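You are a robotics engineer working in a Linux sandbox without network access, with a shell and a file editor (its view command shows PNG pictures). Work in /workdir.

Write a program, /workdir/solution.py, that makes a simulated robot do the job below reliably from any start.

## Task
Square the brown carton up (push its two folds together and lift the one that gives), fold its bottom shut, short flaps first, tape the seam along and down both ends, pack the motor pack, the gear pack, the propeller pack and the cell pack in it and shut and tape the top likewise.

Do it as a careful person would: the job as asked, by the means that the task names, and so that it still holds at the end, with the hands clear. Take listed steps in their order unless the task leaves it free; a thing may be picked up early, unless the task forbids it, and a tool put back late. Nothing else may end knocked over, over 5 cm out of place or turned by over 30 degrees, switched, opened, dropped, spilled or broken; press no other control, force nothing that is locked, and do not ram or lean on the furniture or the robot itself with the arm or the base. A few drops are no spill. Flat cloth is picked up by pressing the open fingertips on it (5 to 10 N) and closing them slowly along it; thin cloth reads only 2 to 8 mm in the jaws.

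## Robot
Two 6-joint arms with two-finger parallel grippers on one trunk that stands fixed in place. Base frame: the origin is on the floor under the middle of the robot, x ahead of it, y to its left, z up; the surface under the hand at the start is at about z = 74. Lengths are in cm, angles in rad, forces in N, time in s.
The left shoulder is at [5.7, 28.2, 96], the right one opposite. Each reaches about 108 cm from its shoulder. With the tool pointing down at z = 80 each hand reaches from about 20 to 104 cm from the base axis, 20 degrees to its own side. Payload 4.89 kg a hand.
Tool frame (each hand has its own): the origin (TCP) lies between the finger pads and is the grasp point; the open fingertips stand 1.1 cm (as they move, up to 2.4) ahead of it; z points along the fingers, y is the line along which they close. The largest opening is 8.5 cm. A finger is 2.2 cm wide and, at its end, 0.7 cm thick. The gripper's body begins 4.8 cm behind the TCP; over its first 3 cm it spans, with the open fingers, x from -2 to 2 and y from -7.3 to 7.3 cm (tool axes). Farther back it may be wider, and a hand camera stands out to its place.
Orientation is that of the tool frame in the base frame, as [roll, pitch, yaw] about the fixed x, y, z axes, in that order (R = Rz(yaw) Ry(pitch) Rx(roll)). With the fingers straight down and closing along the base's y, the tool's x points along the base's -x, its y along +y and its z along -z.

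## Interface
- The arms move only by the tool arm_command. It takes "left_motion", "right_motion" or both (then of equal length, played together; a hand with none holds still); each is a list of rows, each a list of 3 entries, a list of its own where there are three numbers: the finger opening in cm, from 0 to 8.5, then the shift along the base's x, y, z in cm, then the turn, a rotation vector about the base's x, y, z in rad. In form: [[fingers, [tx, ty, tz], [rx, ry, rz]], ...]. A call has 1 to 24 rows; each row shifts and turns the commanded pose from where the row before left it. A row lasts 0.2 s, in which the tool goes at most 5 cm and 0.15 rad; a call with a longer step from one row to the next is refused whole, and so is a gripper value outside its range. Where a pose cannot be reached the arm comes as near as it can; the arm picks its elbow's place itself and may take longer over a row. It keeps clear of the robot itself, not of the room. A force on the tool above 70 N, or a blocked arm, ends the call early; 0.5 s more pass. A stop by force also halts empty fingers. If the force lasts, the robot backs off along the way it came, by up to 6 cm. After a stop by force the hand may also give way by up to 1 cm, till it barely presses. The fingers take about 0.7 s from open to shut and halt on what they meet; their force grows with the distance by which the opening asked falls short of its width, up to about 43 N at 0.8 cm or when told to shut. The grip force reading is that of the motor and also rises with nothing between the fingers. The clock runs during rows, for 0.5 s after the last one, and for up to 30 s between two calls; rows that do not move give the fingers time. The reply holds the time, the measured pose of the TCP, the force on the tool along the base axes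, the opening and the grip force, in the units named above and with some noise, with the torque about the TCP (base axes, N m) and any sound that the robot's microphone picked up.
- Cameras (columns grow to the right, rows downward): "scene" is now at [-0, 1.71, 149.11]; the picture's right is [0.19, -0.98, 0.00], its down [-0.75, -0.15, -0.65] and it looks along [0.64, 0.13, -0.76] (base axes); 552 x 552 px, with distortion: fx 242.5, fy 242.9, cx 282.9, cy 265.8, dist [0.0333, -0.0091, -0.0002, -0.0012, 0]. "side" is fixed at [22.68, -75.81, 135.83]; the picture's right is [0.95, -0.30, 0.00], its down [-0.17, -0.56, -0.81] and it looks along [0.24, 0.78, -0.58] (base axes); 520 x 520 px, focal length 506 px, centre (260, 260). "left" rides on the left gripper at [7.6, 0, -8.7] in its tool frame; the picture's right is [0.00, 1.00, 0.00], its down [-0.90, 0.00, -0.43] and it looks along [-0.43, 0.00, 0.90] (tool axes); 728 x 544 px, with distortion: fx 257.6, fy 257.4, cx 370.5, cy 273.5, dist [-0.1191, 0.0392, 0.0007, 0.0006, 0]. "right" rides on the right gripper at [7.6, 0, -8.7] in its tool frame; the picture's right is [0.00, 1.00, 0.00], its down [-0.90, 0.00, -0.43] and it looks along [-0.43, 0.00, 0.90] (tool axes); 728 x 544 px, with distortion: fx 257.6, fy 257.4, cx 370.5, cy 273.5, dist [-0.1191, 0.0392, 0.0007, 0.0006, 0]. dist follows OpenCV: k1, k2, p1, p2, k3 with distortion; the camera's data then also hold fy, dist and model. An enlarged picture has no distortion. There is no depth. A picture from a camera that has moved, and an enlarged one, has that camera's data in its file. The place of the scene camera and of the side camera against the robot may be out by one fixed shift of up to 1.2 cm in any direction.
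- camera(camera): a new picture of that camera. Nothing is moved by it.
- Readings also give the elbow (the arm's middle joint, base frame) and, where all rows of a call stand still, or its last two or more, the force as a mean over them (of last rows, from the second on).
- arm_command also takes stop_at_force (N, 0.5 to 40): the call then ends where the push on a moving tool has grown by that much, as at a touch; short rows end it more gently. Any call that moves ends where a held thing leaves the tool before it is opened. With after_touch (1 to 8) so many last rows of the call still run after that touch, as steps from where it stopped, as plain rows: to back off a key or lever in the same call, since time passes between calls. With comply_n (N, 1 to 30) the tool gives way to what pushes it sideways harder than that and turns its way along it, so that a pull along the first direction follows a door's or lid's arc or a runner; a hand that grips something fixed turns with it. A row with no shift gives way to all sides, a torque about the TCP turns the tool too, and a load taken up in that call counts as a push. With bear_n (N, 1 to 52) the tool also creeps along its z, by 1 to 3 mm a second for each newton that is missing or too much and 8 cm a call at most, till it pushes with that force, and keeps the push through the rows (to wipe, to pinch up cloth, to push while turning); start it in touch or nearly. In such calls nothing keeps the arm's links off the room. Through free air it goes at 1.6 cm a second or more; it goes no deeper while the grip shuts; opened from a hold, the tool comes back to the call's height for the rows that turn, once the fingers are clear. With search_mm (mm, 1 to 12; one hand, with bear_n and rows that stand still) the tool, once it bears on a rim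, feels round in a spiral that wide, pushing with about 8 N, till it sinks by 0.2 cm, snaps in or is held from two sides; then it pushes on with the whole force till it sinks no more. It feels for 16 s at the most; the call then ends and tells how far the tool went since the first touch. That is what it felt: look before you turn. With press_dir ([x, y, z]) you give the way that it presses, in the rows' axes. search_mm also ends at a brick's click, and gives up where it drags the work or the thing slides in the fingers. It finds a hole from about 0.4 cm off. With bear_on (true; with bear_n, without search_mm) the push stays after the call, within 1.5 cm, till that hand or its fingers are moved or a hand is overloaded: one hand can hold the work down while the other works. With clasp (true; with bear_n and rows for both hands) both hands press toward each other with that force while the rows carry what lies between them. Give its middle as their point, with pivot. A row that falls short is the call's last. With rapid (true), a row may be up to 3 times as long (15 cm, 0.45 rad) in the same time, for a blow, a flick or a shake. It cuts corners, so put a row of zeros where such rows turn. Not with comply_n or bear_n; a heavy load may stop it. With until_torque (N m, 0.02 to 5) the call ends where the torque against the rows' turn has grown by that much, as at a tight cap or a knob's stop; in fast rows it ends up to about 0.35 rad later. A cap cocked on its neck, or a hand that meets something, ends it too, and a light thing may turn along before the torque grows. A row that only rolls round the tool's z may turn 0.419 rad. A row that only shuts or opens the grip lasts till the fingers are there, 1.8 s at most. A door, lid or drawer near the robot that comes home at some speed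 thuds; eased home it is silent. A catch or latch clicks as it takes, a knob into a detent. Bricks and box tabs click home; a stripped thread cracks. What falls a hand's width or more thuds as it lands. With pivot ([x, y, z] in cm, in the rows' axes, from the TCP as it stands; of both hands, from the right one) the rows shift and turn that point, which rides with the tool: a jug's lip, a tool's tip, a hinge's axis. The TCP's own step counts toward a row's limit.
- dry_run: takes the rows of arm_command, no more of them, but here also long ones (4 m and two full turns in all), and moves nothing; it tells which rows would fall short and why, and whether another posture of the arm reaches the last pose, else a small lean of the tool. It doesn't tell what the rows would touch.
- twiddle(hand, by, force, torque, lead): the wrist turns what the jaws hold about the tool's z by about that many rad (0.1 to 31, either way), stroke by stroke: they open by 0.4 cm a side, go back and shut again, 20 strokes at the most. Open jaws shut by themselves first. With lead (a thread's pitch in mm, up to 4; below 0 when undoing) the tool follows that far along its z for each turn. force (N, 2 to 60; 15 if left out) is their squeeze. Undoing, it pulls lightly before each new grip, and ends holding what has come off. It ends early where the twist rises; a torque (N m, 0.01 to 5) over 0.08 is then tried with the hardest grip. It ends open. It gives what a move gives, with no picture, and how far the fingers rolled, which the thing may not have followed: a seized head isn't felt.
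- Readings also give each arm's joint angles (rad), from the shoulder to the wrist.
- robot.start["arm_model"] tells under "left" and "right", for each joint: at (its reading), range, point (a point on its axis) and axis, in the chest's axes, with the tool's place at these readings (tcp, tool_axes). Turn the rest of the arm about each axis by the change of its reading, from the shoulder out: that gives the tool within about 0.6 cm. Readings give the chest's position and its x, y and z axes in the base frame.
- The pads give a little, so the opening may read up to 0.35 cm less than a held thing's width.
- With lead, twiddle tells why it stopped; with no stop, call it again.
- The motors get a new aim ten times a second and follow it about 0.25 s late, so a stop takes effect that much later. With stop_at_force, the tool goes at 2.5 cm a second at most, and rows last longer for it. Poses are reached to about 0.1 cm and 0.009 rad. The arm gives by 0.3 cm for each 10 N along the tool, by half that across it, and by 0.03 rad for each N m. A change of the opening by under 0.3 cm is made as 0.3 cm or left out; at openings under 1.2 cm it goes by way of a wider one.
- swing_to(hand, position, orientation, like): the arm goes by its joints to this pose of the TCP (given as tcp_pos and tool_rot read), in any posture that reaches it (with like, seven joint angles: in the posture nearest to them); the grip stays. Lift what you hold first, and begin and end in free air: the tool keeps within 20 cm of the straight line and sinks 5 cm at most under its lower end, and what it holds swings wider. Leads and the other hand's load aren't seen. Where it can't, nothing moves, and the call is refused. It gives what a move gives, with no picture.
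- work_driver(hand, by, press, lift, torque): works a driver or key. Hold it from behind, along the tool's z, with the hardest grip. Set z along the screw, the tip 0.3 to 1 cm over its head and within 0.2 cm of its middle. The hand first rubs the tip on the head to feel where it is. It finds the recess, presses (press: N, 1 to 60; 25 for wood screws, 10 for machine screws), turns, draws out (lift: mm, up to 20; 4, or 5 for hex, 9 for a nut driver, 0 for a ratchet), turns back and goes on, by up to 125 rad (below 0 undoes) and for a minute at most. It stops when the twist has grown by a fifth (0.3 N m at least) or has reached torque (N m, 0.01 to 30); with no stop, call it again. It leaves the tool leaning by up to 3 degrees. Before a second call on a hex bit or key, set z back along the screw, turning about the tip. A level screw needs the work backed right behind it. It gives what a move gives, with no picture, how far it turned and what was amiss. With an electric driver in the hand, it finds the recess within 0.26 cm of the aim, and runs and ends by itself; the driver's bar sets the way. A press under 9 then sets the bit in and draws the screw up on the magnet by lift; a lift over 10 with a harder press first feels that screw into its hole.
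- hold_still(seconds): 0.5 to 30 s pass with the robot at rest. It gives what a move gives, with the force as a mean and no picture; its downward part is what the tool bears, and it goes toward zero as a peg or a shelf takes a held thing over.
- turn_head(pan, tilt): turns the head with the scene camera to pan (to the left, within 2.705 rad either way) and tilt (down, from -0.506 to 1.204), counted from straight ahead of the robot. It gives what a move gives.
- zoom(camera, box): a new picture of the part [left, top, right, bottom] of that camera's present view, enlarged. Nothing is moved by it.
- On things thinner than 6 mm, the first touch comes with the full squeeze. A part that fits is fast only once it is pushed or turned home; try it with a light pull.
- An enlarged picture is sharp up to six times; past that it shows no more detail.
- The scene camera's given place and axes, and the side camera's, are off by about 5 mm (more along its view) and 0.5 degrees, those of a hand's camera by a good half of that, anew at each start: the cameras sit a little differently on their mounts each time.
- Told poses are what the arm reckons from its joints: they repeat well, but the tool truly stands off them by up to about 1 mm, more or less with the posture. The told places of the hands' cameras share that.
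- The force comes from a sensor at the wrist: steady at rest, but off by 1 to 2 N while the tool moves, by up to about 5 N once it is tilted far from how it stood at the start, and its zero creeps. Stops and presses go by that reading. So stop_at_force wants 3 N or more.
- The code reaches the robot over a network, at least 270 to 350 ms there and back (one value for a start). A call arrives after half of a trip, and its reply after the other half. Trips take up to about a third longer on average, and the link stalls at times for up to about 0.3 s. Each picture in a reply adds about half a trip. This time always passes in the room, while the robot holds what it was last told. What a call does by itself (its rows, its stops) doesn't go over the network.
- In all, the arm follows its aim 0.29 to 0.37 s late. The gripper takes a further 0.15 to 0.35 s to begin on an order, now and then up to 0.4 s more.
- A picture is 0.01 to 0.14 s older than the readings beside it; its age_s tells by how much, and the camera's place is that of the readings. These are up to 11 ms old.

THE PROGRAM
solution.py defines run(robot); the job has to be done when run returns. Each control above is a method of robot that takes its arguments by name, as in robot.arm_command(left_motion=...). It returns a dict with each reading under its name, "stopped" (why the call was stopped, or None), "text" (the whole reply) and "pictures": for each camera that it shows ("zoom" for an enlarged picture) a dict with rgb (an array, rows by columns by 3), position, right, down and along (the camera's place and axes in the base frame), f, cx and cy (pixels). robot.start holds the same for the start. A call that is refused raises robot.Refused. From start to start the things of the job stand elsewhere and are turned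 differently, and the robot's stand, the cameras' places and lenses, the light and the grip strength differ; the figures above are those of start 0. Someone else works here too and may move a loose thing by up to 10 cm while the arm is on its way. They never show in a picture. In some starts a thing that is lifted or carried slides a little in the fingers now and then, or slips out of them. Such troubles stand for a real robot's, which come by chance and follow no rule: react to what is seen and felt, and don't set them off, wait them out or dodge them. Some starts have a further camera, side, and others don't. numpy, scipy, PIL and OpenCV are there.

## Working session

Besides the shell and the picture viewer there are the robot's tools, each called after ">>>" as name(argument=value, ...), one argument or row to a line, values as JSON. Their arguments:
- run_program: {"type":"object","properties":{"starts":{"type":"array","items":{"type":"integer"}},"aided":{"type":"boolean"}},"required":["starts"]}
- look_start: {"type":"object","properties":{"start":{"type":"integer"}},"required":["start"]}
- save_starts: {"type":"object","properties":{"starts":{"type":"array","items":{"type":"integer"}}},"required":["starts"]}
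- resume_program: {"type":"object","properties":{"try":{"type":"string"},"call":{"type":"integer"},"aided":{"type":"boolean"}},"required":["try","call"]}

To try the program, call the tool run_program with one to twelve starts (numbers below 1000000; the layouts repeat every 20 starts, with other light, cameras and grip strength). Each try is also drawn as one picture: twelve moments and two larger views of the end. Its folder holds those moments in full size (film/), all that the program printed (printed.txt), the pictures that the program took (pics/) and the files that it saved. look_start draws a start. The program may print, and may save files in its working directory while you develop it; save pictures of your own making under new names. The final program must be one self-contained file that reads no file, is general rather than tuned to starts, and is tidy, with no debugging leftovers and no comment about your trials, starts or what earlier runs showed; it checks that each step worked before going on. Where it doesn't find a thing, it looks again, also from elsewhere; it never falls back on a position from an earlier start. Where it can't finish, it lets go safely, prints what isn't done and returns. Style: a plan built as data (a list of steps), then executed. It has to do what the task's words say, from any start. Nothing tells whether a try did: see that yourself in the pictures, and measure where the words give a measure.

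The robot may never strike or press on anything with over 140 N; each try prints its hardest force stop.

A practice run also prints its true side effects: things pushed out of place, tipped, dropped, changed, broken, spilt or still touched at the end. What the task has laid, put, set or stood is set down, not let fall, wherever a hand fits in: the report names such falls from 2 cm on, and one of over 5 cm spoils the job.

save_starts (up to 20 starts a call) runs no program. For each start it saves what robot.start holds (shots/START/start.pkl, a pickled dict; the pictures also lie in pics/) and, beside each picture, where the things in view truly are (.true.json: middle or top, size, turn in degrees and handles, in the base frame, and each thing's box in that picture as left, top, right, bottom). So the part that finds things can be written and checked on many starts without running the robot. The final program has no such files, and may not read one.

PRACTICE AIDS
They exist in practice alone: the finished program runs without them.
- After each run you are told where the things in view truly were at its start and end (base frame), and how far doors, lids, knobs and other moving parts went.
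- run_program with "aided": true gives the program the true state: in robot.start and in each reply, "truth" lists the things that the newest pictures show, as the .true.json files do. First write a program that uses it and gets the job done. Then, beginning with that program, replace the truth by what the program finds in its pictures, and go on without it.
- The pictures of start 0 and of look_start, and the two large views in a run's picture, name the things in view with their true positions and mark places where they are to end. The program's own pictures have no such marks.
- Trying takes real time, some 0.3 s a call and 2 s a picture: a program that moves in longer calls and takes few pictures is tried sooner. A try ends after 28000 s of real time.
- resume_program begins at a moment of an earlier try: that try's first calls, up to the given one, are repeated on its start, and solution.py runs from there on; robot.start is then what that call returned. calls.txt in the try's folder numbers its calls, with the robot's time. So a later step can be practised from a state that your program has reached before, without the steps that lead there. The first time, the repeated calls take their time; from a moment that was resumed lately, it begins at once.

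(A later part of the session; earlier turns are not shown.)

View /workdir/pics/m.png

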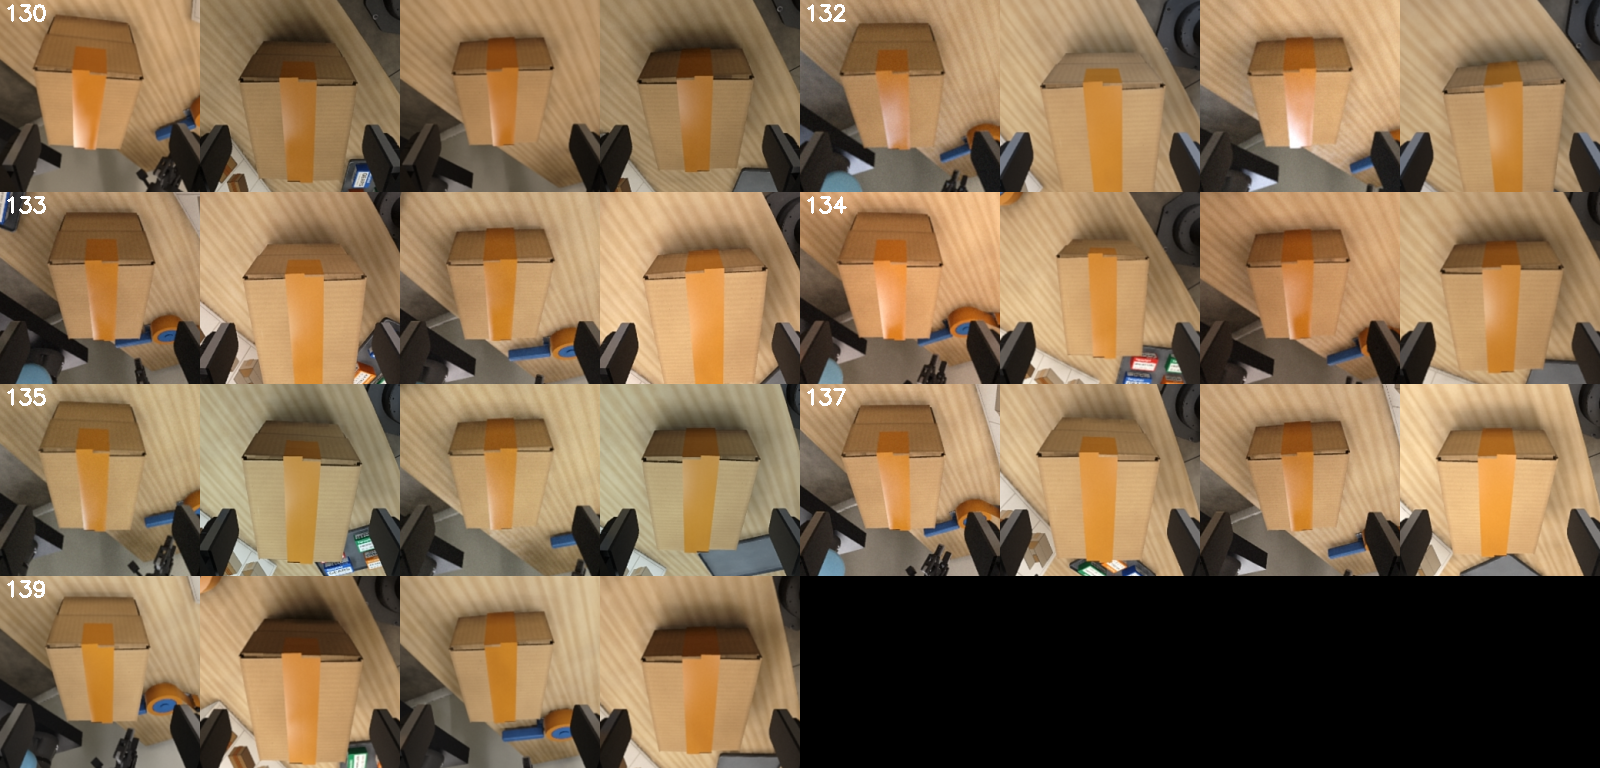

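```bash
cd /workdir && grep -n -B8 -A22 "did not take hold" runs/085_start136/printed.txt | cut -c1-190; grep -l "did not take hold" runs/*/printed.txt
```

```text
106-  355 grasp slide 0.4 turn 0.6 fit 0.79 err 
107-#38 tape the top @357 955s
108-  360 grasp slide -0.3 turn -3.4 fit 0.59 err 
109-  LAST  387 1004s move:1252 r3 l[-0.3 -0.5 11.7] R[6.7 -3.2 -9.6]w2.27 [10.46 -2.33 95.  ]
110-  LAST  388 1005s move:1252 r3 l[-0.7 -0.8 12.2] R[6.9 -3.2 -9.7]w2.27 [10.38 -0.6  95.  ]
111-  LAST  389 1008s move:1252 r6 l[0.0 -0.6 12.1] R[0.2 -3.2 -8.1]w2.20 [12.88 -5.8  95.  ]
112-  LAST tape:2021 tape_wall:1286
113-  390 snap 
114:Could not tape the top: the tape did not take hold on the carton's end.
115-#35 have the tape gun at hand while holding the top @391 1010s
116-  394 grasp slide 0.1 turn -0.3 fit 0.55 err 
117-  396 1030s set_down:tape gun r8 l[1.1 1.3 5.1] R[0.2 1.2 -1.3]w2.20 STOP row 3 (right hand): the force on the tool changed
118-#36 see where the top's seam lies @398 1033s
119-  400 carton 3,4 moved [-0.2 0.5 -0.8] fit 0.29
120-  403 carton 3,4 moved [-0.3 0.2 -2.1] fit 0.29
121-#37 take the tape gun for the top @403 1045s
122-  406 see_thing tape gun [51.5 -48.1 5.6] fit 0.34
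123-  411 grasp slide 0.4 turn 0.0 fit 0.82 err 
124-#38 tape the top @413 1075s
125-  415 grasp slide -0.2 turn 1.2 fit 0.77 err 
126-  426 1096s move:1252 r3 l[0.6 -0.4 11.8] R[4.5 -2.5 -8.9]w2.20 [11.46 -4.07 95.  ] heard: rip, snap, rip
127-  438 1115s hold_flaps:2007 r6 L[0.5 -0.5 0.8]w6.08 r[-0.1 -2.6 -7.6] STOP row 3 (left hand): the held thing left the tool; 
128-  457 1150s move:1252 r2 l[1.0 0.8 12.9] R[-7.3 -3.1 -5.0]w2.20 [-11.67  -5.8   35.  ] heard: snap, rip
129-  459 1154s move:1252 r7 l[1.0 0.7 13.2] R[-0.4 -2.3 -8.1]w2.20 [-15.67   4.    55.  ] heard: snap
130-#39 put the tape gun back after the top @460 1156s
131-  462 grasp slide 0.1 turn 0.3 fit 0.71 err 
132-  464 1172s set_down:tape gun r8 l[0.6 -0.3 0.3] R[0.4 1.8 0.1]w2.20 STOP row 5 (right hand): the force on the tool changed
133-  467 see_thing tape gun [51.3 -48.1 4.6] fit 0.31
134-#40 check the top's tape @467 1176s
135-  470 carton 3,4 moved [0.4 0.5 1.0] fit 0.42
136-  472 carton 3,4 moved [-0.0 0.0 2.3] fit 0.35
runs/040_start8/printed.txt
runs/058_start19/printed.txt
runs/085_start136/printed.txt
runs/088_start139/printed.txt
```

View /workdir/runs/088_start139/film.png

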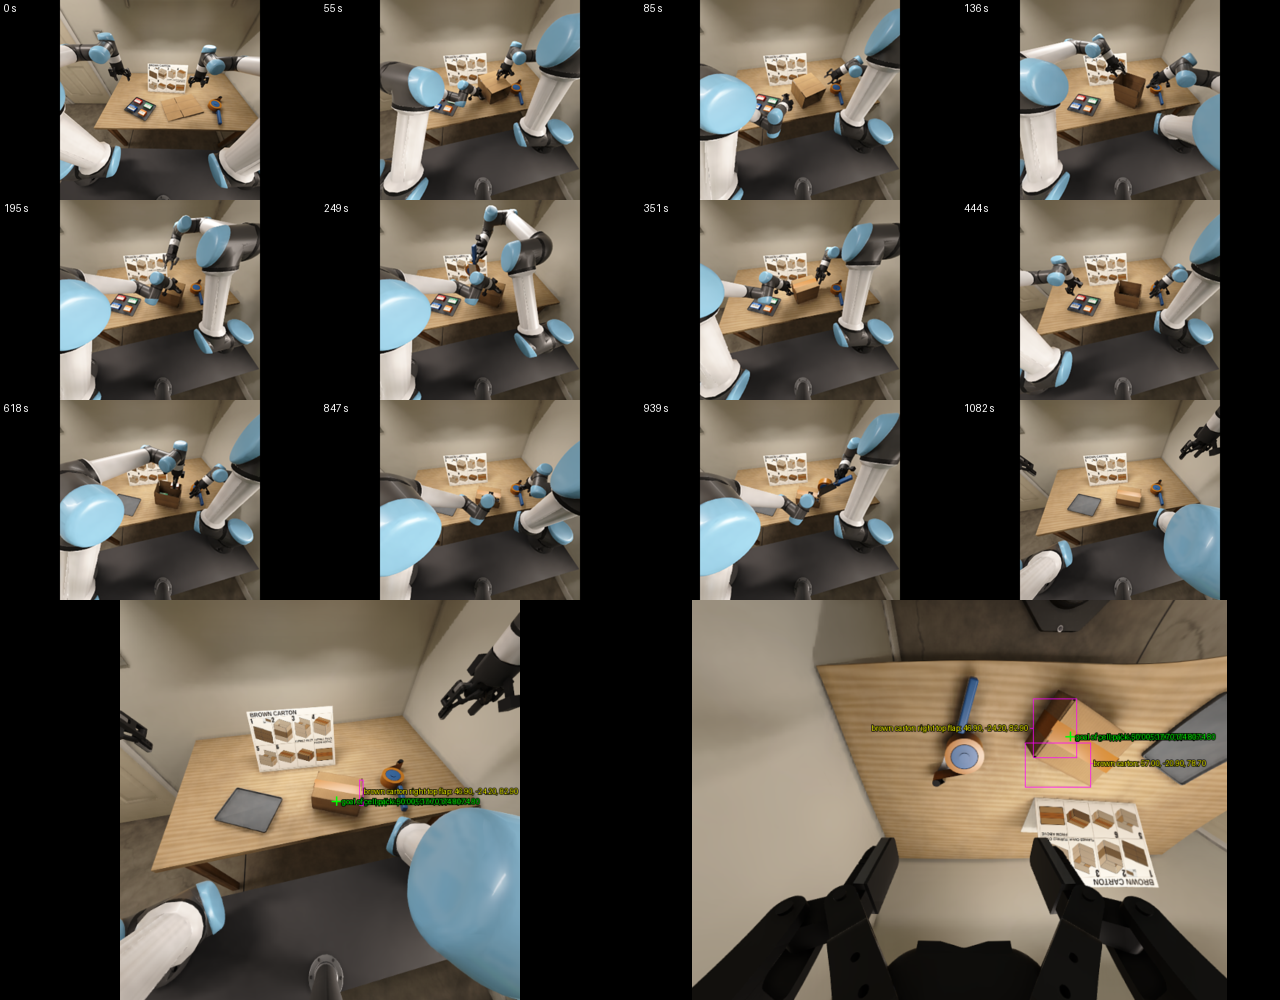

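>>> run_program(
  starts=[240,241,242,243,244,245,246,247,248,249,250,251],
)

```text
start 240: the program ran to its end; ended at 905 s after 375 calls; force stops 0; side effects: none; picture: runs/089_start240/film.png
truly, at the start (base frame, cm): brown carton middle [42.0, -12.7, 74.2], turned -119.0 degrees; motor pack middle [53.4, 13.5, 75.9], turned 118.0 degrees; brown carton inside top [38.5, -10.8, 81.8], turned -119.0 degrees; gear pack middle [61.4, 17.7, 75.7], turned 118.0 degrees; propeller pack middle [47.8, 24.1, 75.6], turned 118.0 degrees; cell pack middle [55.8, 28.3, 76.0], turned 118.0 degrees; carton leaflet middle [76.3, -17.8, 87.3], turned -92.0 degrees; brown carton left top flap middle [50.4, -13.9, 74.8], turned to 0.0 degrees (shut 90.0, open 0.0); brown carton front top flap middle [49.3, -16.7, 74.2], turned to 0.0 degrees (shut 90.0, open 0.0); packing tray middle [54.6, 20.9, 74.7], turned 28.0 degrees; brown carton left wall middle [43.4, -10.1, 74.8], turned to 2.0 degrees (shut 90.0, open 0.0); brown carton back top flap middle [42.1, -29.9, 75.1], turned to 0.0 degrees (shut 90.0, open 0.0); brown carton right top flap middle [40.3, -32.3, 74.4], turned to -0.0 degrees (shut 90.0, open 0.0); brown carton back wall middle [34.7, -25.8, 75.1], turned to 178.0 degrees (shut 90.0, open 0.0); brown carton left bottom flap middle [36.5, -6.2, 74.8], turned to 0.0 degrees (shut 90.0, open 0.0); blue tape gun middle [44.4, -49.2, 76.9], turned -9.0 degrees
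truly, at the end (base frame, cm): brown carton middle [49.1, -19.0, 78.7], turned -112.0 degrees; motor pack middle [43.3, -12.5, 76.2], turned 69.0 degrees; brown carton inside top [42.0, -16.1, 74.8], turned -112.0 degrees; gear pack middle [40.2, -20.7, 76.0], turned 68.0 degrees; propeller pack middle [43.3, -12.4, 78.9], turned 69.0 degrees; cell pack middle [40.1, -20.6, 78.9], turned 66.0 degrees; blue tape gun middle [43.6, -49.0, 76.9], turned -10.0 degrees; brown carton right top flap middle [39.1, -22.7, 82.9], turned to 90.0 degrees (shut 90.0, open 0.0)
truly, parts that move: brown carton left top flap turns from 90 (shut) to 0 (open) degrees: 0 at the start, 0 to 92.6 on the way, 90 at the end; brown carton front top flap turns from 90 (shut) to 0 (open) degrees: 0 at the start, -15.4 to 90.3 on the way, 90.3 at the end; brown carton left wall turns from 90 (shut) to 0 (open) degrees: 2 at the start, 2 to 134.9 on the way, 87.5 at the end; brown carton back top flap turns from 90 (shut) to 0 (open) degrees: 0 at the start, 0 to 90.3 on the way, 90.3 at the end; brown carton right top flap turns from 90 (shut) to 0 (open) degrees: -0 at the start, -0 to 93.6 on the way, 90 at the end; brown carton back wall turns from 90 (shut) to 0 (open) degrees: 178 at the start, 45.1 to 178 on the way, 92.5 at the end; brown carton left bottom flap turns from 90 (shut) to 0 (open) degrees: 0 at the start, 0 to 92.8 on the way, 89.7 at the end; brown carton right wall turns from 90 (shut) to 0 (open) degrees: 2 at the start, 2 to 134.9 on the way, 87.5 at the end
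Done.

start 241: the program ran to its end; ended at 897 s after 357 calls; force stops 0; side effects: none; picture: runs/089_start241/film.png
truly, at the start (base frame, cm): brown carton middle [46.0, 1.7, 74.2], turned -75.0 degrees; motor pack middle [46.2, 23.9, 75.9], turned 111.0 degrees; brown carton inside top [42.2, 0.7, 81.8], turned -75.0 degrees; gear pack middle [54.6, 27.1, 75.7], turned 111.0 degrees; propeller pack middle [41.9, 35.1, 75.6], turned 111.0 degrees; cell pack middle [50.3, 38.3, 76.0], turned 111.0 degrees; brown carton back top flap middle [57.9, -10.7, 75.1], turned to 0.0 degrees (shut 90.0, open 0.0); brown carton back wall middle [49.8, -12.8, 75.1], turned to 178.0 degrees (shut 90.0, open 0.0); brown carton right top flap middle [58.3, -13.7, 74.4], turned to -0.0 degrees (shut 90.0, open 0.0); brown carton right wall middle [50.6, -15.7, 74.4], turned to 2.0 degrees (shut 90.0, open 0.0); brown carton back bottom flap middle [41.7, -14.9, 75.1], turned to 0.0 degrees (shut 90.0, open 0.0); brown carton front top flap middle [54.1, 3.8, 74.2], turned to 0.0 degrees (shut 90.0, open 0.0); brown carton right bottom flap middle [42.8, -17.7, 74.4], turned to -0.0 degrees (shut 90.0, open 0.0); brown carton left top flap middle [53.0, 6.6, 74.8], turned to 0.0 degrees (shut 90.0, open 0.0); brown carton left wall middle [45.3, 4.6, 74.8], turned to 2.0 degrees (shut 90.0, open 0.0); packing tray middle [48.3, 31.1, 74.7], turned 21.0 degrees
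truly, at the end (base frame, cm): brown carton middle [56.9, -22.1, 78.7], turned -122.0 degrees; motor pack middle [52.3, -14.6, 76.2], turned 59.0 degrees; brown carton inside top [50.4, -18.1, 74.8], turned -122.0 degrees; gear pack middle [47.7, -22.3, 76.0], turned 58.0 degrees; propeller pack middle [52.4, -14.6, 78.9], turned 58.0 degrees; cell pack middle [47.8, -22.3, 78.9], turned 58.0 degrees; brown carton right top flap middle [46.4, -24.1, 82.9], turned to 89.8 degrees (shut 90.0, open 0.0)
truly, parts that move: brown carton back top flap turns from 90 (shut) to 0 (open) degrees: 0 at the start, 0 to 90.2 on the way, 90.1 at the end; brown carton back wall turns from 90 (shut) to 0 (open) degrees: 178 at the start, 45 to 178 on the way, 92.5 at the end; brown carton right top flap turns from 90 (shut) to 0 (open) degrees: -0 at the start, -0 to 91.5 on the way, 89.8 at the end; brown carton right wall turns from 90 (shut) to 0 (open) degrees: 2 at the start, 2 to 135 on the way, 87.5 at the end; brown carton back bottom flap turns from 90 (shut) to 0 (open) degrees: 0 at the start, -13.2 to 90.3 on the way, 90 at the end; brown carton front top flap turns from 90 (shut) to 0 (open) degrees: 0 at the start, -15.4 to 90.3 on the way, 90.1 at the end; brown carton right bottom flap turns from 90 (shut) to 0 (open) degrees: -0 at the start, -0 to 91.7 on the way, 89.7 at the end; brown carton left top flap turns from 90 (shut) to 0 (open) degrees: 0 at the start, 0 to 90.9 on the way, 89.8 at the end
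Done.

start 242: the program ran to its end; ended at 1267 s after 477 calls; force stops 0; side effects: none; picture: runs/089_start242/film.png
truly, at the start (base frame, cm): brown carton middle [75.4, -16.2, 74.2], turned -12.0 degrees; motor pack middle [63.2, 15.7, 75.9], turned -77.0 degrees; brown carton inside top [74.5, -20.1, 81.8], turned -12.0 degrees; gear pack middle [54.5, 13.6, 75.7], turned -77.0 degrees; propeller pack middle [66.0, 4.0, 75.6], turned -77.0 degrees; cell pack middle [57.2, 2.0, 76.0], turned -77.0 degrees; packing tray middle [60.2, 8.8, 74.7], turned -167.0 degrees; brown carton left bottom flap middle [70.7, -23.4, 74.8], turned to 0.0 degrees (shut 90.0, open 0.0); brown carton front bottom flap middle [73.6, -24.4, 74.2], turned to 0.0 degrees (shut 90.0, open 0.0); brown carton left top flap middle [74.1, -7.8, 74.8], turned to 0.0 degrees (shut 90.0, open 0.0); brown carton back bottom flap middle [88.3, -27.6, 75.1], turned to 0.0 degrees (shut 90.0, open 0.0); brown carton left wall middle [72.4, -15.6, 74.8], turned to 2.0 degrees (shut 90.0, open 0.0); brown carton front top flap middle [77.1, -8.0, 74.2], turned to 0.0 degrees (shut 90.0, open 0.0); brown carton back wall middle [90.0, -19.4, 75.1], turned to 178.0 degrees (shut 90.0, open 0.0)
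truly, at the end (base frame, cm): brown carton middle [89.4, -24.6, 78.7], turned -145.0 degrees; motor pack middle [88.4, -15.8, 76.2], turned -144.0 degrees; brown carton inside top [85.0, -18.3, 74.8], turned -145.0 degrees; gear pack middle [81.0, -21.2, 76.0], turned -145.0 degrees; propeller pack middle [88.3, -15.7, 78.9], turned -144.0 degrees; cell pack middle [81.0, -21.1, 78.9], turned -145.0 degrees
truly, parts that move: brown carton left bottom flap turns from 90 (shut) to 0 (open) degrees: 0 at the start, 0 to 90.4 on the way, 89.7 at the end; brown carton front bottom flap turns from 90 (shut) to 0 (open) degrees: 0 at the start, 0 to 90.3 on the way, 90 at the end; brown carton left top flap turns from 90 (shut) to 0 (open) degrees: 0 at the start, 0 to 93.6 on the way, 90 at the end; brown carton back bottom flap turns from 90 (shut) to 0 (open) degrees: 0 at the start, -13.1 to 90.3 on the way, 90 at the end; brown carton left wall turns from 90 (shut) to 0 (open) degrees: 2 at the start, 2 to 135 on the way, 87.5 at the end; brown carton front top flap turns from 90 (shut) to 0 (open) degrees: 0 at the start, -16.3 to 90.3 on the way, 90.2 at the end; brown carton back wall turns from 90 (shut) to 0 (open) degrees: 178 at the start, 45 to 178 on the way, 92.5 at the end; brown carton back top flap turns from 90 (shut) to 0 (open) degrees: 0 at the start, 0 to 90.3 on the way, 90.3 at the end
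Done.

start 243: the program ran to its end; ended at 866 s after 364 calls; force stops 0; side effects: none; picture: runs/089_start243/film.png
truly, at the start (base frame, cm): brown carton middle [50.4, -13.5, 74.2], turned -82.0 degrees; motor pack middle [58.8, 16.2, 75.9], turned -164.0 degrees; brown carton inside top [46.5, -14.1, 81.8], turned -82.0 degrees; gear pack middle [56.3, 24.9, 75.7], turned -164.0 degrees; propeller pack middle [47.3, 12.9, 75.6], turned -164.0 degrees; cell pack middle [44.8, 21.6, 76.0], turned -164.0 degrees; packing tray middle [51.8, 18.9, 74.7], turned 106.0 degrees; brown carton back top flap middle [60.9, -27.1, 75.1], turned to 0.0 degrees (shut 90.0, open 0.0); brown carton back wall middle [52.6, -28.4, 75.1], turned to 178.0 degrees (shut 90.0, open 0.0); brown carton front top flap middle [58.7, -12.3, 74.2], turned to 0.0 degrees (shut 90.0, open 0.0); brown carton left top flap middle [57.9, -9.4, 74.8], turned to 0.0 degrees (shut 90.0, open 0.0); brown carton back bottom flap middle [44.4, -29.6, 75.1], turned to 0.0 degrees (shut 90.0, open 0.0); brown carton left wall middle [50.0, -10.5, 74.8], turned to 2.0 degrees (shut 90.0, open 0.0); blue tape gun middle [54.3, -52.8, 76.9], turned 15.0 degrees; brown carton front bottom flap middle [42.2, -14.8, 74.2], turned to 0.0 degrees (shut 90.0, open 0.0); carton leaflet middle [89.0, -5.3, 87.3], turned -94.0 degrees
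truly, at the end (base frame, cm): brown carton middle [58.8, -23.0, 78.7], turned -120.0 degrees; motor pack middle [54.2, -15.9, 76.2], turned -120.0 degrees; brown carton inside top [52.2, -19.2, 74.8], turned -120.0 degrees; gear pack middle [49.5, -23.9, 76.0], turned -120.0 degrees; propeller pack middle [54.3, -15.9, 78.9], turned -120.0 degrees; cell pack middle [49.7, -23.8, 78.9], turned -120.0 degrees; brown carton right top flap middle [48.5, -25.3, 82.9], turned to 90.0 degrees (shut 90.0, open 0.0)
truly, parts that move: brown carton back top flap turns from 90 (shut) to 0 (open) degrees: 0 at the start, 0 to 90.3 on the way, 90.3 at the end; brown carton back wall turns from 90 (shut) to 0 (open) degrees: 178 at the start, 45 to 178 on the way, 92.5 at the end; brown carton front top flap turns from 90 (shut) to 0 (open) degrees: 0 at the start, -16.1 to 90.3 on the way, 90.2 at the end; brown carton left top flap turns from 90 (shut) to 0 (open) degrees: 0 at the start, 0 to 92.2 on the way, 90 at the end; brown carton back bottom flap turns from 90 (shut) to 0 (open) degrees: 0 at the start, -14.2 to 90.3 on the way, 90 at the end; brown carton left wall turns from 90 (shut) to 0 (open) degrees: 2 at the start, 2 to 135 on the way, 87.5 at the end; brown carton front bottom flap turns from 90 (shut) to 0 (open) degrees: 0 at the start, 0 to 90.3 on the way, 90 at the end; brown carton left bottom flap turns from 90 (shut) to 0 (open) degrees: 0 at the start, 0 to 90.1 on the way, 89.7 at the end
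Done.

start 244: the program ran to its end; ended at 904 s after 377 calls; force stops 0; side effects: none; picture: runs/089_start244/film.png
truly, at the start (base frame, cm): brown carton middle [54.7, -7.9, 74.2], turned -115.0 degrees; motor pack middle [61.5, 35.1, 75.9], turned -42.0 degrees; brown carton inside top [51.1, -6.2, 81.8], turned -115.0 degrees; gear pack middle [55.4, 28.5, 75.7], turned -42.0 degrees; propeller pack middle [70.4, 27.1, 75.6], turned -42.0 degrees; cell pack middle [64.4, 20.4, 76.0], turned -42.0 degrees; brown carton left top flap middle [63.2, -8.5, 74.8], turned to 0.0 degrees (shut 90.0, open 0.0); brown carton front top flap middle [62.3, -11.4, 74.2], turned to 0.0 degrees (shut 90.0, open 0.0); brown carton left wall middle [56.0, -5.2, 74.8], turned to 2.0 degrees (shut 90.0, open 0.0); carton leaflet middle [84.1, -12.7, 87.3], turned -94.0 degrees; brown carton back top flap middle [56.0, -25.0, 75.1], turned to 0.0 degrees (shut 90.0, open 0.0); brown carton back wall middle [48.4, -21.5, 75.1], turned to 178.0 degrees (shut 90.0, open 0.0); packing tray middle [62.9, 27.8, 74.7], turned -132.0 degrees; brown carton left bottom flap middle [48.7, -1.8, 74.8], turned to 0.0 degrees (shut 90.0, open 0.0); brown carton front bottom flap middle [47.1, -4.4, 74.2], turned to 0.0 degrees (shut 90.0, open 0.0); brown carton back bottom flap middle [40.8, -18.0, 75.1], turned to 0.0 degrees (shut 90.0, open 0.0)
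truly, at the end (base frame, cm): brown carton middle [58.0, -21.7, 78.7], turned -119.0 degrees; motor pack middle [53.6, -14.8, 76.2], turned -121.0 degrees; brown carton inside top [51.3, -18.0, 74.8], turned -119.0 degrees; gear pack middle [48.8, -22.4, 76.0], turned -118.0 degrees; propeller pack middle [53.4, -14.8, 78.9], turned -120.0 degrees; cell pack middle [48.7, -22.6, 78.9], turned -27.0 degrees; brown carton right top flap middle [47.7, -24.2, 82.9], turned to 89.9 degrees (shut 90.0, open 0.0)
truly, parts that move: brown carton left top flap turns from 90 (shut) to 0 (open) degrees: 0 at the start, 0 to 91.3 on the way, 89.9 at the end; brown carton front top flap turns from 90 (shut) to 0 (open) degrees: 0 at the start, -16 to 90.3 on the way, 90.2 at the end; brown carton left wall turns from 90 (shut) to 0 (open) degrees: 2 at the start, 2 to 135 on the way, 87.5 at the end; brown carton back top flap turns from 90 (shut) to 0 (open) degrees: 0 at the start, 0 to 90.3 on the way, 90.2 at the end; brown carton back wall turns from 90 (shut) to 0 (open) degrees: 178 at the start, 45 to 178 on the way, 92.5 at the end; brown carton left bottom flap turns from 90 (shut) to 0 (open) degrees: 0 at the start, 0 to 91.6 on the way, 89.7 at the end; brown carton front bottom flap turns from 90 (shut) to 0 (open) degrees: 0 at the start, 0 to 90.3 on the way, 90 at the end; brown carton back bottom flap turns from 90 (shut) to 0 (open) degrees: 0 at the start, -12.7 to 90.3 on the way, 90 at the end
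Done.

start 245: the program ran to its end; ended at 1053 s after 444 calls; force stops 0; side effects: none; picture: runs/089_start245/film.png
truly, at the start (base frame, cm): brown carton middle [46.5, -19.2, 74.2], turned -87.0 degrees; motor pack middle [47.3, 16.5, 75.9], turned -15.0 degrees; brown carton inside top [42.5, -19.4, 81.8], turned -87.0 degrees; gear pack middle [45.1, 7.8, 75.7], turned -15.0 degrees; propeller pack middle [59.0, 13.4, 75.6], turned -15.0 degrees; cell pack middle [56.7, 4.7, 76.0], turned -15.0 degrees; packing tray middle [52.0, 10.6, 74.7], turned -105.0 degrees; brown carton right top flap middle [55.3, -36.8, 74.4], turned to -0.0 degrees (shut 90.0, open 0.0); brown carton back top flap middle [55.5, -33.8, 75.1], turned to 0.0 degrees (shut 90.0, open 0.0); brown carton right wall middle [47.3, -37.2, 74.4], turned to 2.0 degrees (shut 90.0, open 0.0); brown carton back wall middle [47.2, -34.2, 75.1], turned to 178.0 degrees (shut 90.0, open 0.0); brown carton right bottom flap middle [39.3, -37.5, 74.4], turned to -0.0 degrees (shut 90.0, open 0.0); brown carton back bottom flap middle [38.8, -34.5, 75.1], turned to 0.0 degrees (shut 90.0, open 0.0); blue tape gun middle [52.8, -63.1, 76.9], turned -25.0 degrees; brown carton front top flap middle [54.9, -18.8, 74.2], turned to 0.0 degrees (shut 90.0, open 0.0); brown carton left top flap middle [54.3, -15.8, 74.8], turned to 0.0 degrees (shut 90.0, open 0.0)
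truly, at the end (base frame, cm): brown carton middle [58.1, -26.2, 78.7], turned -116.0 degrees; motor pack middle [53.3, -19.0, 76.2], turned 63.0 degrees; brown carton inside top [51.2, -22.8, 74.8], turned -116.0 degrees; gear pack middle [49.0, -27.4, 76.0], turned -115.0 degrees; propeller pack middle [53.2, -19.2, 78.9], turned 63.0 degrees; cell pack middle [49.0, -27.4, 78.9], turned -115.0 degrees; brown carton right top flap middle [47.9, -29.2, 82.9], turned to 89.9 degrees (shut 90.0, open 0.0); brown carton right wall middle [46.4, -32.7, 78.7], turned to 87.6 degrees (shut 90.0, open 0.0)
truly, parts that move: brown carton right top flap turns from 90 (shut) to 0 (open) degrees: -0 at the start, -0 to 97.8 on the way, 89.9 at the end; brown carton back top flap turns from 90 (shut) to 0 (open) degrees: 0 at the start, 0 to 90.3 on the way, 90.1 at the end; brown carton right wall turns from 90 (shut) to 0 (open) degrees: 2 at the start, 2 to 135 on the way, 87.6 at the end; brown carton back wall turns from 90 (shut) to 0 (open) degrees: 178 at the start, 45 to 178 on the way, 92.4 at the end; brown carton right bottom flap turns from 90 (shut) to 0 (open) degrees: -0 at the start, -0 to 94.9 on the way, 89.7 at the end; brown carton back bottom flap turns from 90 (shut) to 0 (open) degrees: 0 at the start, -13.3 to 90.3 on the way, 90 at the end; brown carton front top flap turns from 90 (shut) to 0 (open) degrees: 0 at the start, -14.7 to 90.3 on the way, 90.2 at the end; brown carton left top flap turns from 90 (shut) to 0 (open) degrees: 0 at the start, 0 to 97.8 on the way, 89.9 at the end
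Could not tape the bottom: the strip has parted on the seam.
Done.

start 246: the program ran to its end; ended at 872 s after 368 calls; force stops 0; side effects: none; picture: runs/089_start246/film.png
truly, at the start (base frame, cm): brown carton middle [60.8, -29.5, 74.2], turned -101.0 degrees; motor pack middle [65.4, 11.2, 75.9], turned -82.0 degrees; brown carton inside top [56.9, -28.7, 81.8], turned -101.0 degrees; gear pack middle [56.5, 9.9, 75.7], turned -82.0 degrees; propeller pack middle [67.1, -0.6, 75.6], turned -82.0 degrees; cell pack middle [58.2, -1.9, 76.0], turned -82.0 degrees; packing tray middle [61.8, 4.6, 74.7], turned -172.0 degrees; brown carton back wall middle [58.0, -44.2, 75.1], turned to 178.0 degrees (shut 90.0, open 0.0); brown carton right wall middle [57.5, -47.2, 74.4], turned to 2.0 degrees (shut 90.0, open 0.0); brown carton back bottom flap middle [49.8, -42.7, 75.1], turned to 0.0 degrees (shut 90.0, open 0.0); brown carton back top flap middle [66.3, -45.7, 75.1], turned to 0.0 degrees (shut 90.0, open 0.0); brown carton right bottom flap middle [49.6, -45.7, 74.4], turned to -0.0 degrees (shut 90.0, open 0.0); brown carton right top flap middle [65.3, -48.6, 74.4], turned to -0.0 degrees (shut 90.0, open 0.0); brown carton front bottom flap middle [52.5, -27.9, 74.2], turned to 0.0 degrees (shut 90.0, open 0.0); brown carton left wall middle [61.3, -26.5, 74.8], turned to 2.0 degrees (shut 90.0, open 0.0); brown carton front top flap middle [69.0, -31.0, 74.2], turned to 0.0 degrees (shut 90.0, open 0.0)
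truly, at the end (base frame, cm): brown carton middle [59.6, -32.4, 78.7], turned -138.0 degrees; motor pack middle [57.7, -24.0, 76.2], turned -138.0 degrees; brown carton inside top [54.4, -26.8, 74.8], turned -138.0 degrees; gear pack middle [50.4, -30.5, 76.0], turned -138.0 degrees; propeller pack middle [57.7, -24.0, 78.9], turned -137.0 degrees; cell pack middle [50.5, -30.6, 78.9], turned -137.0 degrees; brown carton right top flap middle [49.0, -31.5, 82.9], turned to 90.0 degrees (shut 90.0, open 0.0); brown carton right wall middle [46.3, -34.1, 78.7], turned to 87.5 degrees (shut 90.0, open 0.0); brown carton front top flap middle [57.0, -29.6, 83.3], turned to 90.3 degrees (shut 90.0, open 0.0)
truly, parts that move: brown carton back wall turns from 90 (shut) to 0 (open) degrees: 178 at the start, 45.1 to 178 on the way, 92.5 at the end; brown carton right wall turns from 90 (shut) to 0 (open) degrees: 2 at the start, 2 to 134.9 on the way, 87.5 at the end; brown carton back bottom flap turns from 90 (shut) to 0 (open) degrees: 0 at the start, -14.2 to 90.3 on the way, 90 at the end; brown carton back top flap turns from 90 (shut) to 0 (open) degrees: 0 at the start, 0 to 90.3 on the way, 90.3 at the end; brown carton right bottom flap turns from 90 (shut) to 0 (open) degrees: -0 at the start, -0 to 93.4 on the way, 89.7 at the end; brown carton right top flap turns from 90 (shut) to 0 (open) degrees: -0 at the start, -0.1 to 96.5 on the way, 90 at the end; brown carton front bottom flap turns from 90 (shut) to 0 (open) degrees: 0 at the start, 0 to 90.3 on the way, 90 at the end; brown carton left wall turns from 90 (shut) to 0 (open) degrees: 2 at the start, 2 to 134.9 on the way, 87.5 at the end
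Done.

start 247: the program ran to its end; ended at 965 s after 380 calls; force stops 0; side effects: none; picture: runs/089_start247/film.png
truly, at the start (base frame, cm): brown carton middle [40.5, -20.0, 74.2], turned -90.0 degrees; motor pack middle [50.3, 18.6, 75.9], turned -54.0 degrees; brown carton inside top [36.5, -20.0, 81.8], turned -90.0 degrees; gear pack middle [43.0, 13.4, 75.7], turned -54.0 degrees; propeller pack middle [57.4, 8.9, 75.6], turned -54.0 degrees; cell pack middle [50.0, 3.6, 76.0], turned -54.0 degrees; carton leaflet middle [70.5, -27.5, 87.3], turned -90.0 degrees; packing tray middle [50.2, 11.1, 74.7], turned -144.0 degrees; brown carton back top flap middle [48.9, -35.0, 75.1], turned to 0.0 degrees (shut 90.0, open 0.0); brown carton right top flap middle [48.5, -38.0, 74.4], turned to -0.0 degrees (shut 90.0, open 0.0); brown carton back wall middle [40.5, -35.0, 75.1], turned to 178.0 degrees (shut 90.0, open 0.0); brown carton right wall middle [40.5, -38.0, 74.4], turned to 2.0 degrees (shut 90.0, open 0.0); brown carton front top flap middle [48.9, -20.0, 74.2], turned to 0.0 degrees (shut 90.0, open 0.0); blue tape gun middle [45.6, -59.4, 76.9], turned 0.0 degrees; brown carton left top flap middle [48.5, -17.0, 74.8], turned to 0.0 degrees (shut 90.0, open 0.0); brown carton back bottom flap middle [32.1, -35.0, 75.1], turned to 0.0 degrees (shut 90.0, open 0.0)
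truly, at the end (base frame, cm): brown carton middle [49.7, -26.2, 78.7], turned -122.0 degrees; motor pack middle [45.0, -18.9, 76.2], turned -121.0 degrees; brown carton inside top [43.2, -22.2, 74.8], turned -122.0 degrees; gear pack middle [40.2, -26.8, 76.0], turned -123.0 degrees; propeller pack middle [45.1, -18.8, 78.9], turned -122.0 degrees; cell pack middle [40.4, -26.7, 78.9], turned -122.0 degrees; brown carton right top flap middle [39.3, -28.2, 82.9], turned to 90.0 degrees (shut 90.0, open 0.0); brown carton front top flap middle [46.5, -24.2, 83.3], turned to 90.3 degrees (shut 90.0, open 0.0); brown carton right wall middle [37.4, -31.5, 78.7], turned to 87.6 degrees (shut 90.0, open 0.0)
truly, parts that move: brown carton back top flap turns from 90 (shut) to 0 (open) degrees: 0 at the start, 0 to 90.3 on the way, 90.3 at the end; brown carton right top flap turns from 90 (shut) to 0 (open) degrees: -0 at the start, -0 to 93.4 on the way, 90 at the end; brown carton back wall turns from 90 (shut) to 0 (open) degrees: 178 at the start, 45 to 178 on the way, 92.4 at the end; brown carton right wall turns from 90 (shut) to 0 (open) degrees: 2 at the start, 2 to 135 on the way, 87.6 at the end; brown carton front top flap turns from 90 (shut) to 0 (open) degrees: 0 at the start, -16.7 to 90.3 on the way, 90.3 at the end; brown carton left top flap turns from 90 (shut) to 0 (open) degrees: 0 at the start, 0 to 92.6 on the way, 90 at the end; brown carton back bottom flap turns from 90 (shut) to 0 (open) degrees: 0 at the start, -13.9 to 90.3 on the way, 90 at the end; brown carton left wall turns from 90 (shut) to 0 (open) degrees: 2 at the start, 2 to 135 on the way, 87.6 at the end
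Could not pack the motor pack: what the left hand held has slipped out.
Done.

start 248: the program ran to its end; ended at 932 s after 383 calls; force stops 0; side effects: none; picture: runs/089_start248/film.png
truly, at the start (base frame, cm): brown carton middle [49.0, -13.7, 74.2], turned -91.0 degrees; motor pack middle [55.6, 19.9, 75.9], turned -20.0 degrees; brown carton inside top [45.0, -13.6, 81.8], turned -91.0 degrees; gear pack middle [52.6, 11.4, 75.7], turned -20.0 degrees; propeller pack middle [66.9, 15.9, 75.6], turned -20.0 degrees; cell pack middle [63.9, 7.4, 76.0], turned -20.0 degrees; packing tray middle [59.8, 13.6, 74.7], turned -110.0 degrees; carton leaflet middle [84.1, -23.6, 87.3], turned -96.0 degrees; brown carton back top flap middle [57.2, -28.8, 75.1], turned to 0.0 degrees (shut 90.0, open 0.0); brown carton right top flap middle [56.7, -31.8, 74.4], turned to -0.0 degrees (shut 90.0, open 0.0); brown carton back wall middle [48.8, -28.7, 75.1], turned to 178.0 degrees (shut 90.0, open 0.0); brown carton right wall middle [48.8, -31.7, 74.4], turned to 2.0 degrees (shut 90.0, open 0.0); brown carton front top flap middle [57.4, -13.8, 74.2], turned to 0.0 degrees (shut 90.0, open 0.0); brown carton left top flap middle [57.0, -10.8, 74.8], turned to 0.0 degrees (shut 90.0, open 0.0); blue tape gun middle [62.2, -58.5, 76.9], turned -18.0 degrees; brown carton back bottom flap middle [40.4, -28.5, 75.1], turned to 0.0 degrees (shut 90.0, open 0.0)
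truly, at the end (base frame, cm): brown carton middle [58.3, -26.4, 78.7], turned -121.0 degrees; motor pack middle [53.9, -18.9, 76.2], turned -31.0 degrees; brown carton inside top [51.8, -22.4, 74.8], turned -121.0 degrees; gear pack middle [49.1, -26.7, 76.0], turned -121.0 degrees; propeller pack middle [54.1, -18.7, 78.9], turned 59.0 degrees; cell pack middle [49.0, -27.0, 78.9], turned -31.0 degrees; brown carton right top flap middle [47.9, -28.5, 82.9], turned to 90.0 degrees (shut 90.0, open 0.0); brown carton right wall middle [46.1, -31.8, 78.7], turned to 87.6 degrees (shut 90.0, open 0.0)
truly, parts that move: brown carton back top flap turns from 90 (shut) to 0 (open) degrees: 0 at the start, 0 to 90.3 on the way, 90.3 at the end; brown carton right top flap turns from 90 (shut) to 0 (open) degrees: -0 at the start, -0 to 93.4 on the way, 90 at the end; brown carton back wall turns from 90 (shut) to 0 (open) degrees: 178 at the start, 45 to 178 on the way, 92.4 at the end; brown carton right wall turns from 90 (shut) to 0 (open) degrees: 2 at the start, 2 to 135 on the way, 87.6 at the end; brown carton front top flap turns from 90 (shut) to 0 (open) degrees: 0 at the start, -15.5 to 90.3 on the way, 90.2 at the end; brown carton left top flap turns from 90 (shut) to 0 (open) degrees: 0 at the start, 0 to 92.7 on the way, 90 at the end; brown carton back bottom flap turns from 90 (shut) to 0 (open) degrees: 0 at the start, -13.9 to 90.3 on the way, 90 at the end; brown carton left wall turns from 90 (shut) to 0 (open) degrees: 2 at the start, 2 to 135 on the way, 87.6 at the end
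Could not pack the motor pack: the fingers met something on their way to the motor pack.
Done.

start 249: the program ran to its end; ended at 886 s after 365 calls; force stops 0; side effects: none; picture: runs/089_start249/film.png
truly, at the start (base frame, cm): brown carton middle [51.3, -16.1, 74.2], turned -83.0 degrees; motor pack middle [59.0, 3.3, 75.9], turned 160.0 degrees; brown carton inside top [47.4, -16.6, 81.8], turned -83.0 degrees; gear pack middle [62.1, 11.7, 75.7], turned 160.0 degrees; propeller pack middle [47.7, 7.5, 75.6], turned 160.0 degrees; cell pack middle [50.8, 15.9, 76.0], turned 160.0 degrees; brown carton back top flap middle [61.4, -30.0, 75.1], turned to 0.0 degrees (shut 90.0, open 0.0); brown carton back wall middle [53.1, -31.0, 75.1], turned to 178.0 degrees (shut 90.0, open 0.0); packing tray middle [54.9, 9.6, 74.7], turned 70.0 degrees; brown carton back bottom flap middle [44.8, -32.0, 75.1], turned to 0.0 degrees (shut 90.0, open 0.0); carton leaflet middle [84.0, -22.5, 87.3], turned -91.0 degrees; brown carton front top flap middle [59.6, -15.1, 74.2], turned to 0.0 degrees (shut 90.0, open 0.0); blue tape gun middle [56.6, -63.5, 76.9], turned 25.0 degrees; brown carton left top flap middle [58.9, -12.2, 74.8], turned to 0.0 degrees (shut 90.0, open 0.0); brown carton left wall middle [50.9, -13.1, 74.8], turned to 2.0 degrees (shut 90.0, open 0.0); brown carton front bottom flap middle [43.0, -17.1, 74.2], turned to 0.0 degrees (shut 90.0, open 0.0)
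truly, at the end (base frame, cm): brown carton middle [56.7, -27.2, 78.7], turned -120.0 degrees; motor pack middle [52.2, -20.0, 76.2], turned -120.0 degrees; brown carton inside top [50.0, -23.4, 74.8], turned -120.0 degrees; gear pack middle [47.6, -27.9, 76.0], turned 60.0 degrees; propeller pack middle [52.2, -19.9, 78.9], turned -120.0 degrees; brown carton right top flap middle [46.3, -29.5, 82.9], turned to 90.0 degrees (shut 90.0, open 0.0); brown carton right wall middle [44.5, -32.9, 78.7], turned to 87.7 degrees (shut 90.0, open 0.0)
truly, parts that move: brown carton back top flap turns from 90 (shut) to 0 (open) degrees: 0 at the start, 0 to 90.3 on the way, 90.3 at the end; brown carton back wall turns from 90 (shut) to 0 (open) degrees: 178 at the start, 45 to 178 on the way, 92.3 at the end; brown carton back bottom flap turns from 90 (shut) to 0 (open) degrees: 0 at the start, -14.2 to 90.3 on the way, 90 at the end; brown carton front top flap turns from 90 (shut) to 0 (open) degrees: 0 at the start, -15 to 90.3 on the way, 90.2 at the end; brown carton left top flap turns from 90 (shut) to 0 (open) degrees: 0 at the start, 0 to 95.4 on the way, 89.9 at the end; brown carton left wall turns from 90 (shut) to 0 (open) degrees: 2 at the start, 2 to 135 on the way, 87.7 at the end; brown carton front bottom flap turns from 90 (shut) to 0 (open) degrees: 0 at the start, 0 to 90.3 on the way, 90 at the end; brown carton left bottom flap turns from 90 (shut) to 0 (open) degrees: 0 at the start, 0 to 94.7 on the way, 89.7 at the end
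Done.

start 250: the program ran to its end; ended at 898 s after 366 calls; force stops 0; side effects: none; picture: runs/089_start250/film.png
truly, at the start (base frame, cm): brown carton middle [52.4, -9.2, 74.2], turned -82.0 degrees; motor pack middle [52.7, 19.4, 75.9], turned 49.0 degrees; brown carton inside top [48.5, -9.7, 81.8], turned -82.0 degrees; gear pack middle [59.5, 13.5, 75.7], turned 49.0 degrees; propeller pack middle [60.6, 28.4, 75.6], turned 49.0 degrees; cell pack middle [67.4, 22.5, 76.0], turned 49.0 degrees; brown carton back top flap middle [62.8, -22.9, 75.1], turned to 0.0 degrees (shut 90.0, open 0.0); packing tray middle [60.0, 20.9, 74.7], turned -41.0 degrees; brown carton back wall middle [54.4, -24.0, 75.1], turned to 178.0 degrees (shut 90.0, open 0.0); blue tape gun middle [72.6, -56.1, 76.9], turned 3.0 degrees; carton leaflet middle [94.6, -9.0, 87.3], turned -111.0 degrees; brown carton back bottom flap middle [46.1, -25.2, 75.1], turned to 0.0 degrees (shut 90.0, open 0.0); brown carton front top flap middle [60.7, -8.0, 74.2], turned to 0.0 degrees (shut 90.0, open 0.0); brown carton left wall middle [52.0, -6.2, 74.8], turned to 2.0 degrees (shut 90.0, open 0.0); brown carton left top flap middle [59.9, -5.1, 74.8], turned to 0.0 degrees (shut 90.0, open 0.0); brown carton left bottom flap middle [44.1, -7.3, 74.8], turned to 0.0 degrees (shut 90.0, open 0.0)
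truly, at the end (base frame, cm): brown carton middle [61.9, -24.9, 78.7], turned -125.0 degrees; motor pack middle [57.7, -17.4, 76.2], turned 57.0 degrees; brown carton inside top [55.6, -20.6, 74.8], turned -125.0 degrees; gear pack middle [52.9, -23.9, 76.0], turned 56.0 degrees; propeller pack middle [57.9, -17.3, 78.9], turned 56.0 degrees; cell pack middle [52.8, -24.1, 78.9], turned 56.0 degrees; brown carton right top flap middle [51.4, -26.4, 82.9], turned to 90.0 degrees (shut 90.0, open 0.0)
truly, parts that move: brown carton back top flap turns from 90 (shut) to 0 (open) degrees: 0 at the start, 0 to 90.3 on the way, 90.3 at the end; brown carton back wall turns from 90 (shut) to 0 (open) degrees: 178 at the start, 45 to 178 on the way, 92.4 at the end; brown carton back bottom flap turns from 90 (shut) to 0 (open) degrees: 0 at the start, -14.3 to 90.3 on the way, 90 at the end; brown carton front top flap turns from 90 (shut) to 0 (open) degrees: 0 at the start, -16.7 to 90.3 on the way, 90.3 at the end; brown carton left wall turns from 90 (shut) to 0 (open) degrees: 2 at the start, 2 to 135 on the way, 87.6 at the end; brown carton left top flap turns from 90 (shut) to 0 (open) degrees: 0 at the start, 0 to 96.8 on the way, 90 at the end; brown carton left bottom flap turns from 90 (shut) to 0 (open) degrees: 0 at the start, 0 to 95.5 on the way, 89.7 at the end; brown carton front bottom flap turns from 90 (shut) to 0 (open) degrees: 0 at the start, 0 to 90.3 on the way, 90 at the end
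Done.

start 251: the program ran to its end; ended at 1032 s after 444 calls; force stops 0; side effects: none; picture: runs/089_start251/film.png
truly, at the start (base frame, cm): brown carton middle [52.7, -28.2, 74.2], turned -90.0 degrees; motor pack middle [71.9, 9.4, 75.9], turned -117.0 degrees; brown carton inside top [48.8, -28.2, 81.8], turned -90.0 degrees; gear pack middle [63.9, 13.4, 75.7], turned -117.0 degrees; propeller pack middle [66.5, -1.4, 75.6], turned -117.0 degrees; cell pack middle [58.5, 2.7, 76.0], turned -117.0 degrees; packing tray middle [65.2, 6.0, 74.7], turned 153.0 degrees; brown carton back bottom flap middle [44.5, -43.2, 75.1], turned to 0.0 degrees (shut 90.0, open 0.0); brown carton back wall middle [52.9, -43.2, 75.1], turned to 178.0 degrees (shut 90.0, open 0.0); brown carton right bottom flap middle [44.9, -46.2, 74.4], turned to -0.0 degrees (shut 90.0, open 0.0); brown carton right wall middle [52.9, -46.2, 74.4], turned to 2.0 degrees (shut 90.0, open 0.0); brown carton front bottom flap middle [44.4, -28.2, 74.2], turned to 0.0 degrees (shut 90.0, open 0.0); brown carton left bottom flap middle [44.7, -25.2, 74.8], turned to 0.0 degrees (shut 90.0, open 0.0); brown carton back top flap middle [61.2, -43.1, 75.1], turned to 0.0 degrees (shut 90.0, open 0.0); brown carton left wall middle [52.7, -25.2, 74.8], turned to 2.0 degrees (shut 90.0, open 0.0); brown carton right top flap middle [60.9, -46.1, 74.4], turned to -0.0 degrees (shut 90.0, open 0.0)
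truly, at the end (base frame, cm): brown carton middle [54.5, -27.7, 78.7], turned -121.0 degrees; motor pack middle [50.0, -20.4, 76.2], turned -120.0 degrees; brown carton inside top [47.9, -23.8, 74.8], turned -121.0 degrees; gear pack middle [45.2, -29.0, 76.0], turned -120.0 degrees; propeller pack middle [50.1, -20.4, 78.9], turned -120.0 degrees; cell pack middle [45.3, -28.5, 78.9], turned -122.0 degrees; brown carton right top flap middle [44.1, -29.9, 82.9], turned to 89.9 degrees (shut 90.0, open 0.0); brown carton right wall middle [42.3, -33.3, 78.7], turned to 87.5 degrees (shut 90.0, open 0.0); brown carton front top flap middle [51.2, -25.8, 83.3], turned to 90.2 degrees (shut 90.0, open 0.0); brown carton back top flap middle [44.2, -22.4, 83.3], turned to 89.9 degrees (shut 90.0, open 0.0)
truly, parts that move: brown carton back bottom flap turns from 90 (shut) to 0 (open) degrees: 0 at the start, -14.4 to 90.3 on the way, 90 at the end; brown carton back wall turns from 90 (shut) to 0 (open) degrees: 178 at the start, 45 to 178 on the way, 92.5 at the end; brown carton right bottom flap turns from 90 (shut) to 0 (open) degrees: -0 at the start, -0 to 94.1 on the way, 89.7 at the end; brown carton right wall turns from 90 (shut) to 0 (open) degrees: 2 at the start, 2 to 135 on the way, 87.5 at the end; brown carton front bottom flap turns from 90 (shut) to 0 (open) degrees: 0 at the start, 0 to 90.3 on the way, 90 at the end; brown carton left bottom flap turns from 90 (shut) to 0 (open) degrees: 0 at the start, 0 to 91.9 on the way, 89.7 at the end; brown carton back top flap turns from 90 (shut) to 0 (open) degrees: 0 at the start, 0 to 89.9 on the way, 89.9 at the end; brown carton left wall turns from 90 (shut) to 0 (open) degrees: 2 at the start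, 2 to 135 on the way, 87.5 at the end
Could not tape the bottom: the tape did not take hold on the carton's end.
Done.
```

```bash
cd /workdir && python3 dev/sheet.py 089 && ls runs/089_start249/pics | grep png | tr '\n' ' '
```

```text
089_start240 [('029', '031'), ('191', '193'), ('421', '423')]
089_start241 [('174', '177'), ('401', '403')]
089_start242 [('042', '044'), ('234', '237'), ('497', '500')]
089_start243 [('088', '090'), ('170', '173'), ('407', '410')]
089_start244 [('027', '029'), ('184', '187'), ('420', '422')]
089_start245 [('258', '260'), ('492', '494')]
089_start246 [('172', '174'), ('411', '413')]
089_start247 [('167', '170'), ('427', '429')]
089_start248 [('170', '172'), ('428', '430')]
089_start249 [('172', '175'), ('409', '411')]
089_start250 [('173', '176'), ('410', '412')]
089_start251 [('107', '109'), ('176', '178'), ('257', '259'), ('491', '494')]
000_left.png 000_right.png 000_scene.png 000_side.png 005_scene.png 006_left.png 007_right.png 010_left.png 011_right.png 031_left.png 032_right.png 045_left.png 046_right.png 059_left.png 060_right.png 079_left.png 080_right.png 094_left.png 095_right.png 099_right.png 105_right.png 111_right.png 163_right.png 169_right.png 172_left.png 175_right.png 177_left.png 178_right.png 189_left.png 190_right.png 201_left.png 202_right.png 212_left.png 213_right.png 224_left.png 227_left.png 235_left.png 236_right.png 243_left.png 245_left.png 247_left.png 255_left.png 256_right.png 263_left.png 266_left.png 268_left.png 277_left.png 278_right.png 284_left.png 288_left.png 291_left.png 298_left.png 299_right.png 306_left.png 308_left.png 309_right.png 325_left.png 326_right.png 339_left.png 340_right.png 342_right.png 344_right.png 350_right.png 355_right.png 401_right.png 406_right.png 409_left.png 411_right.png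 
```

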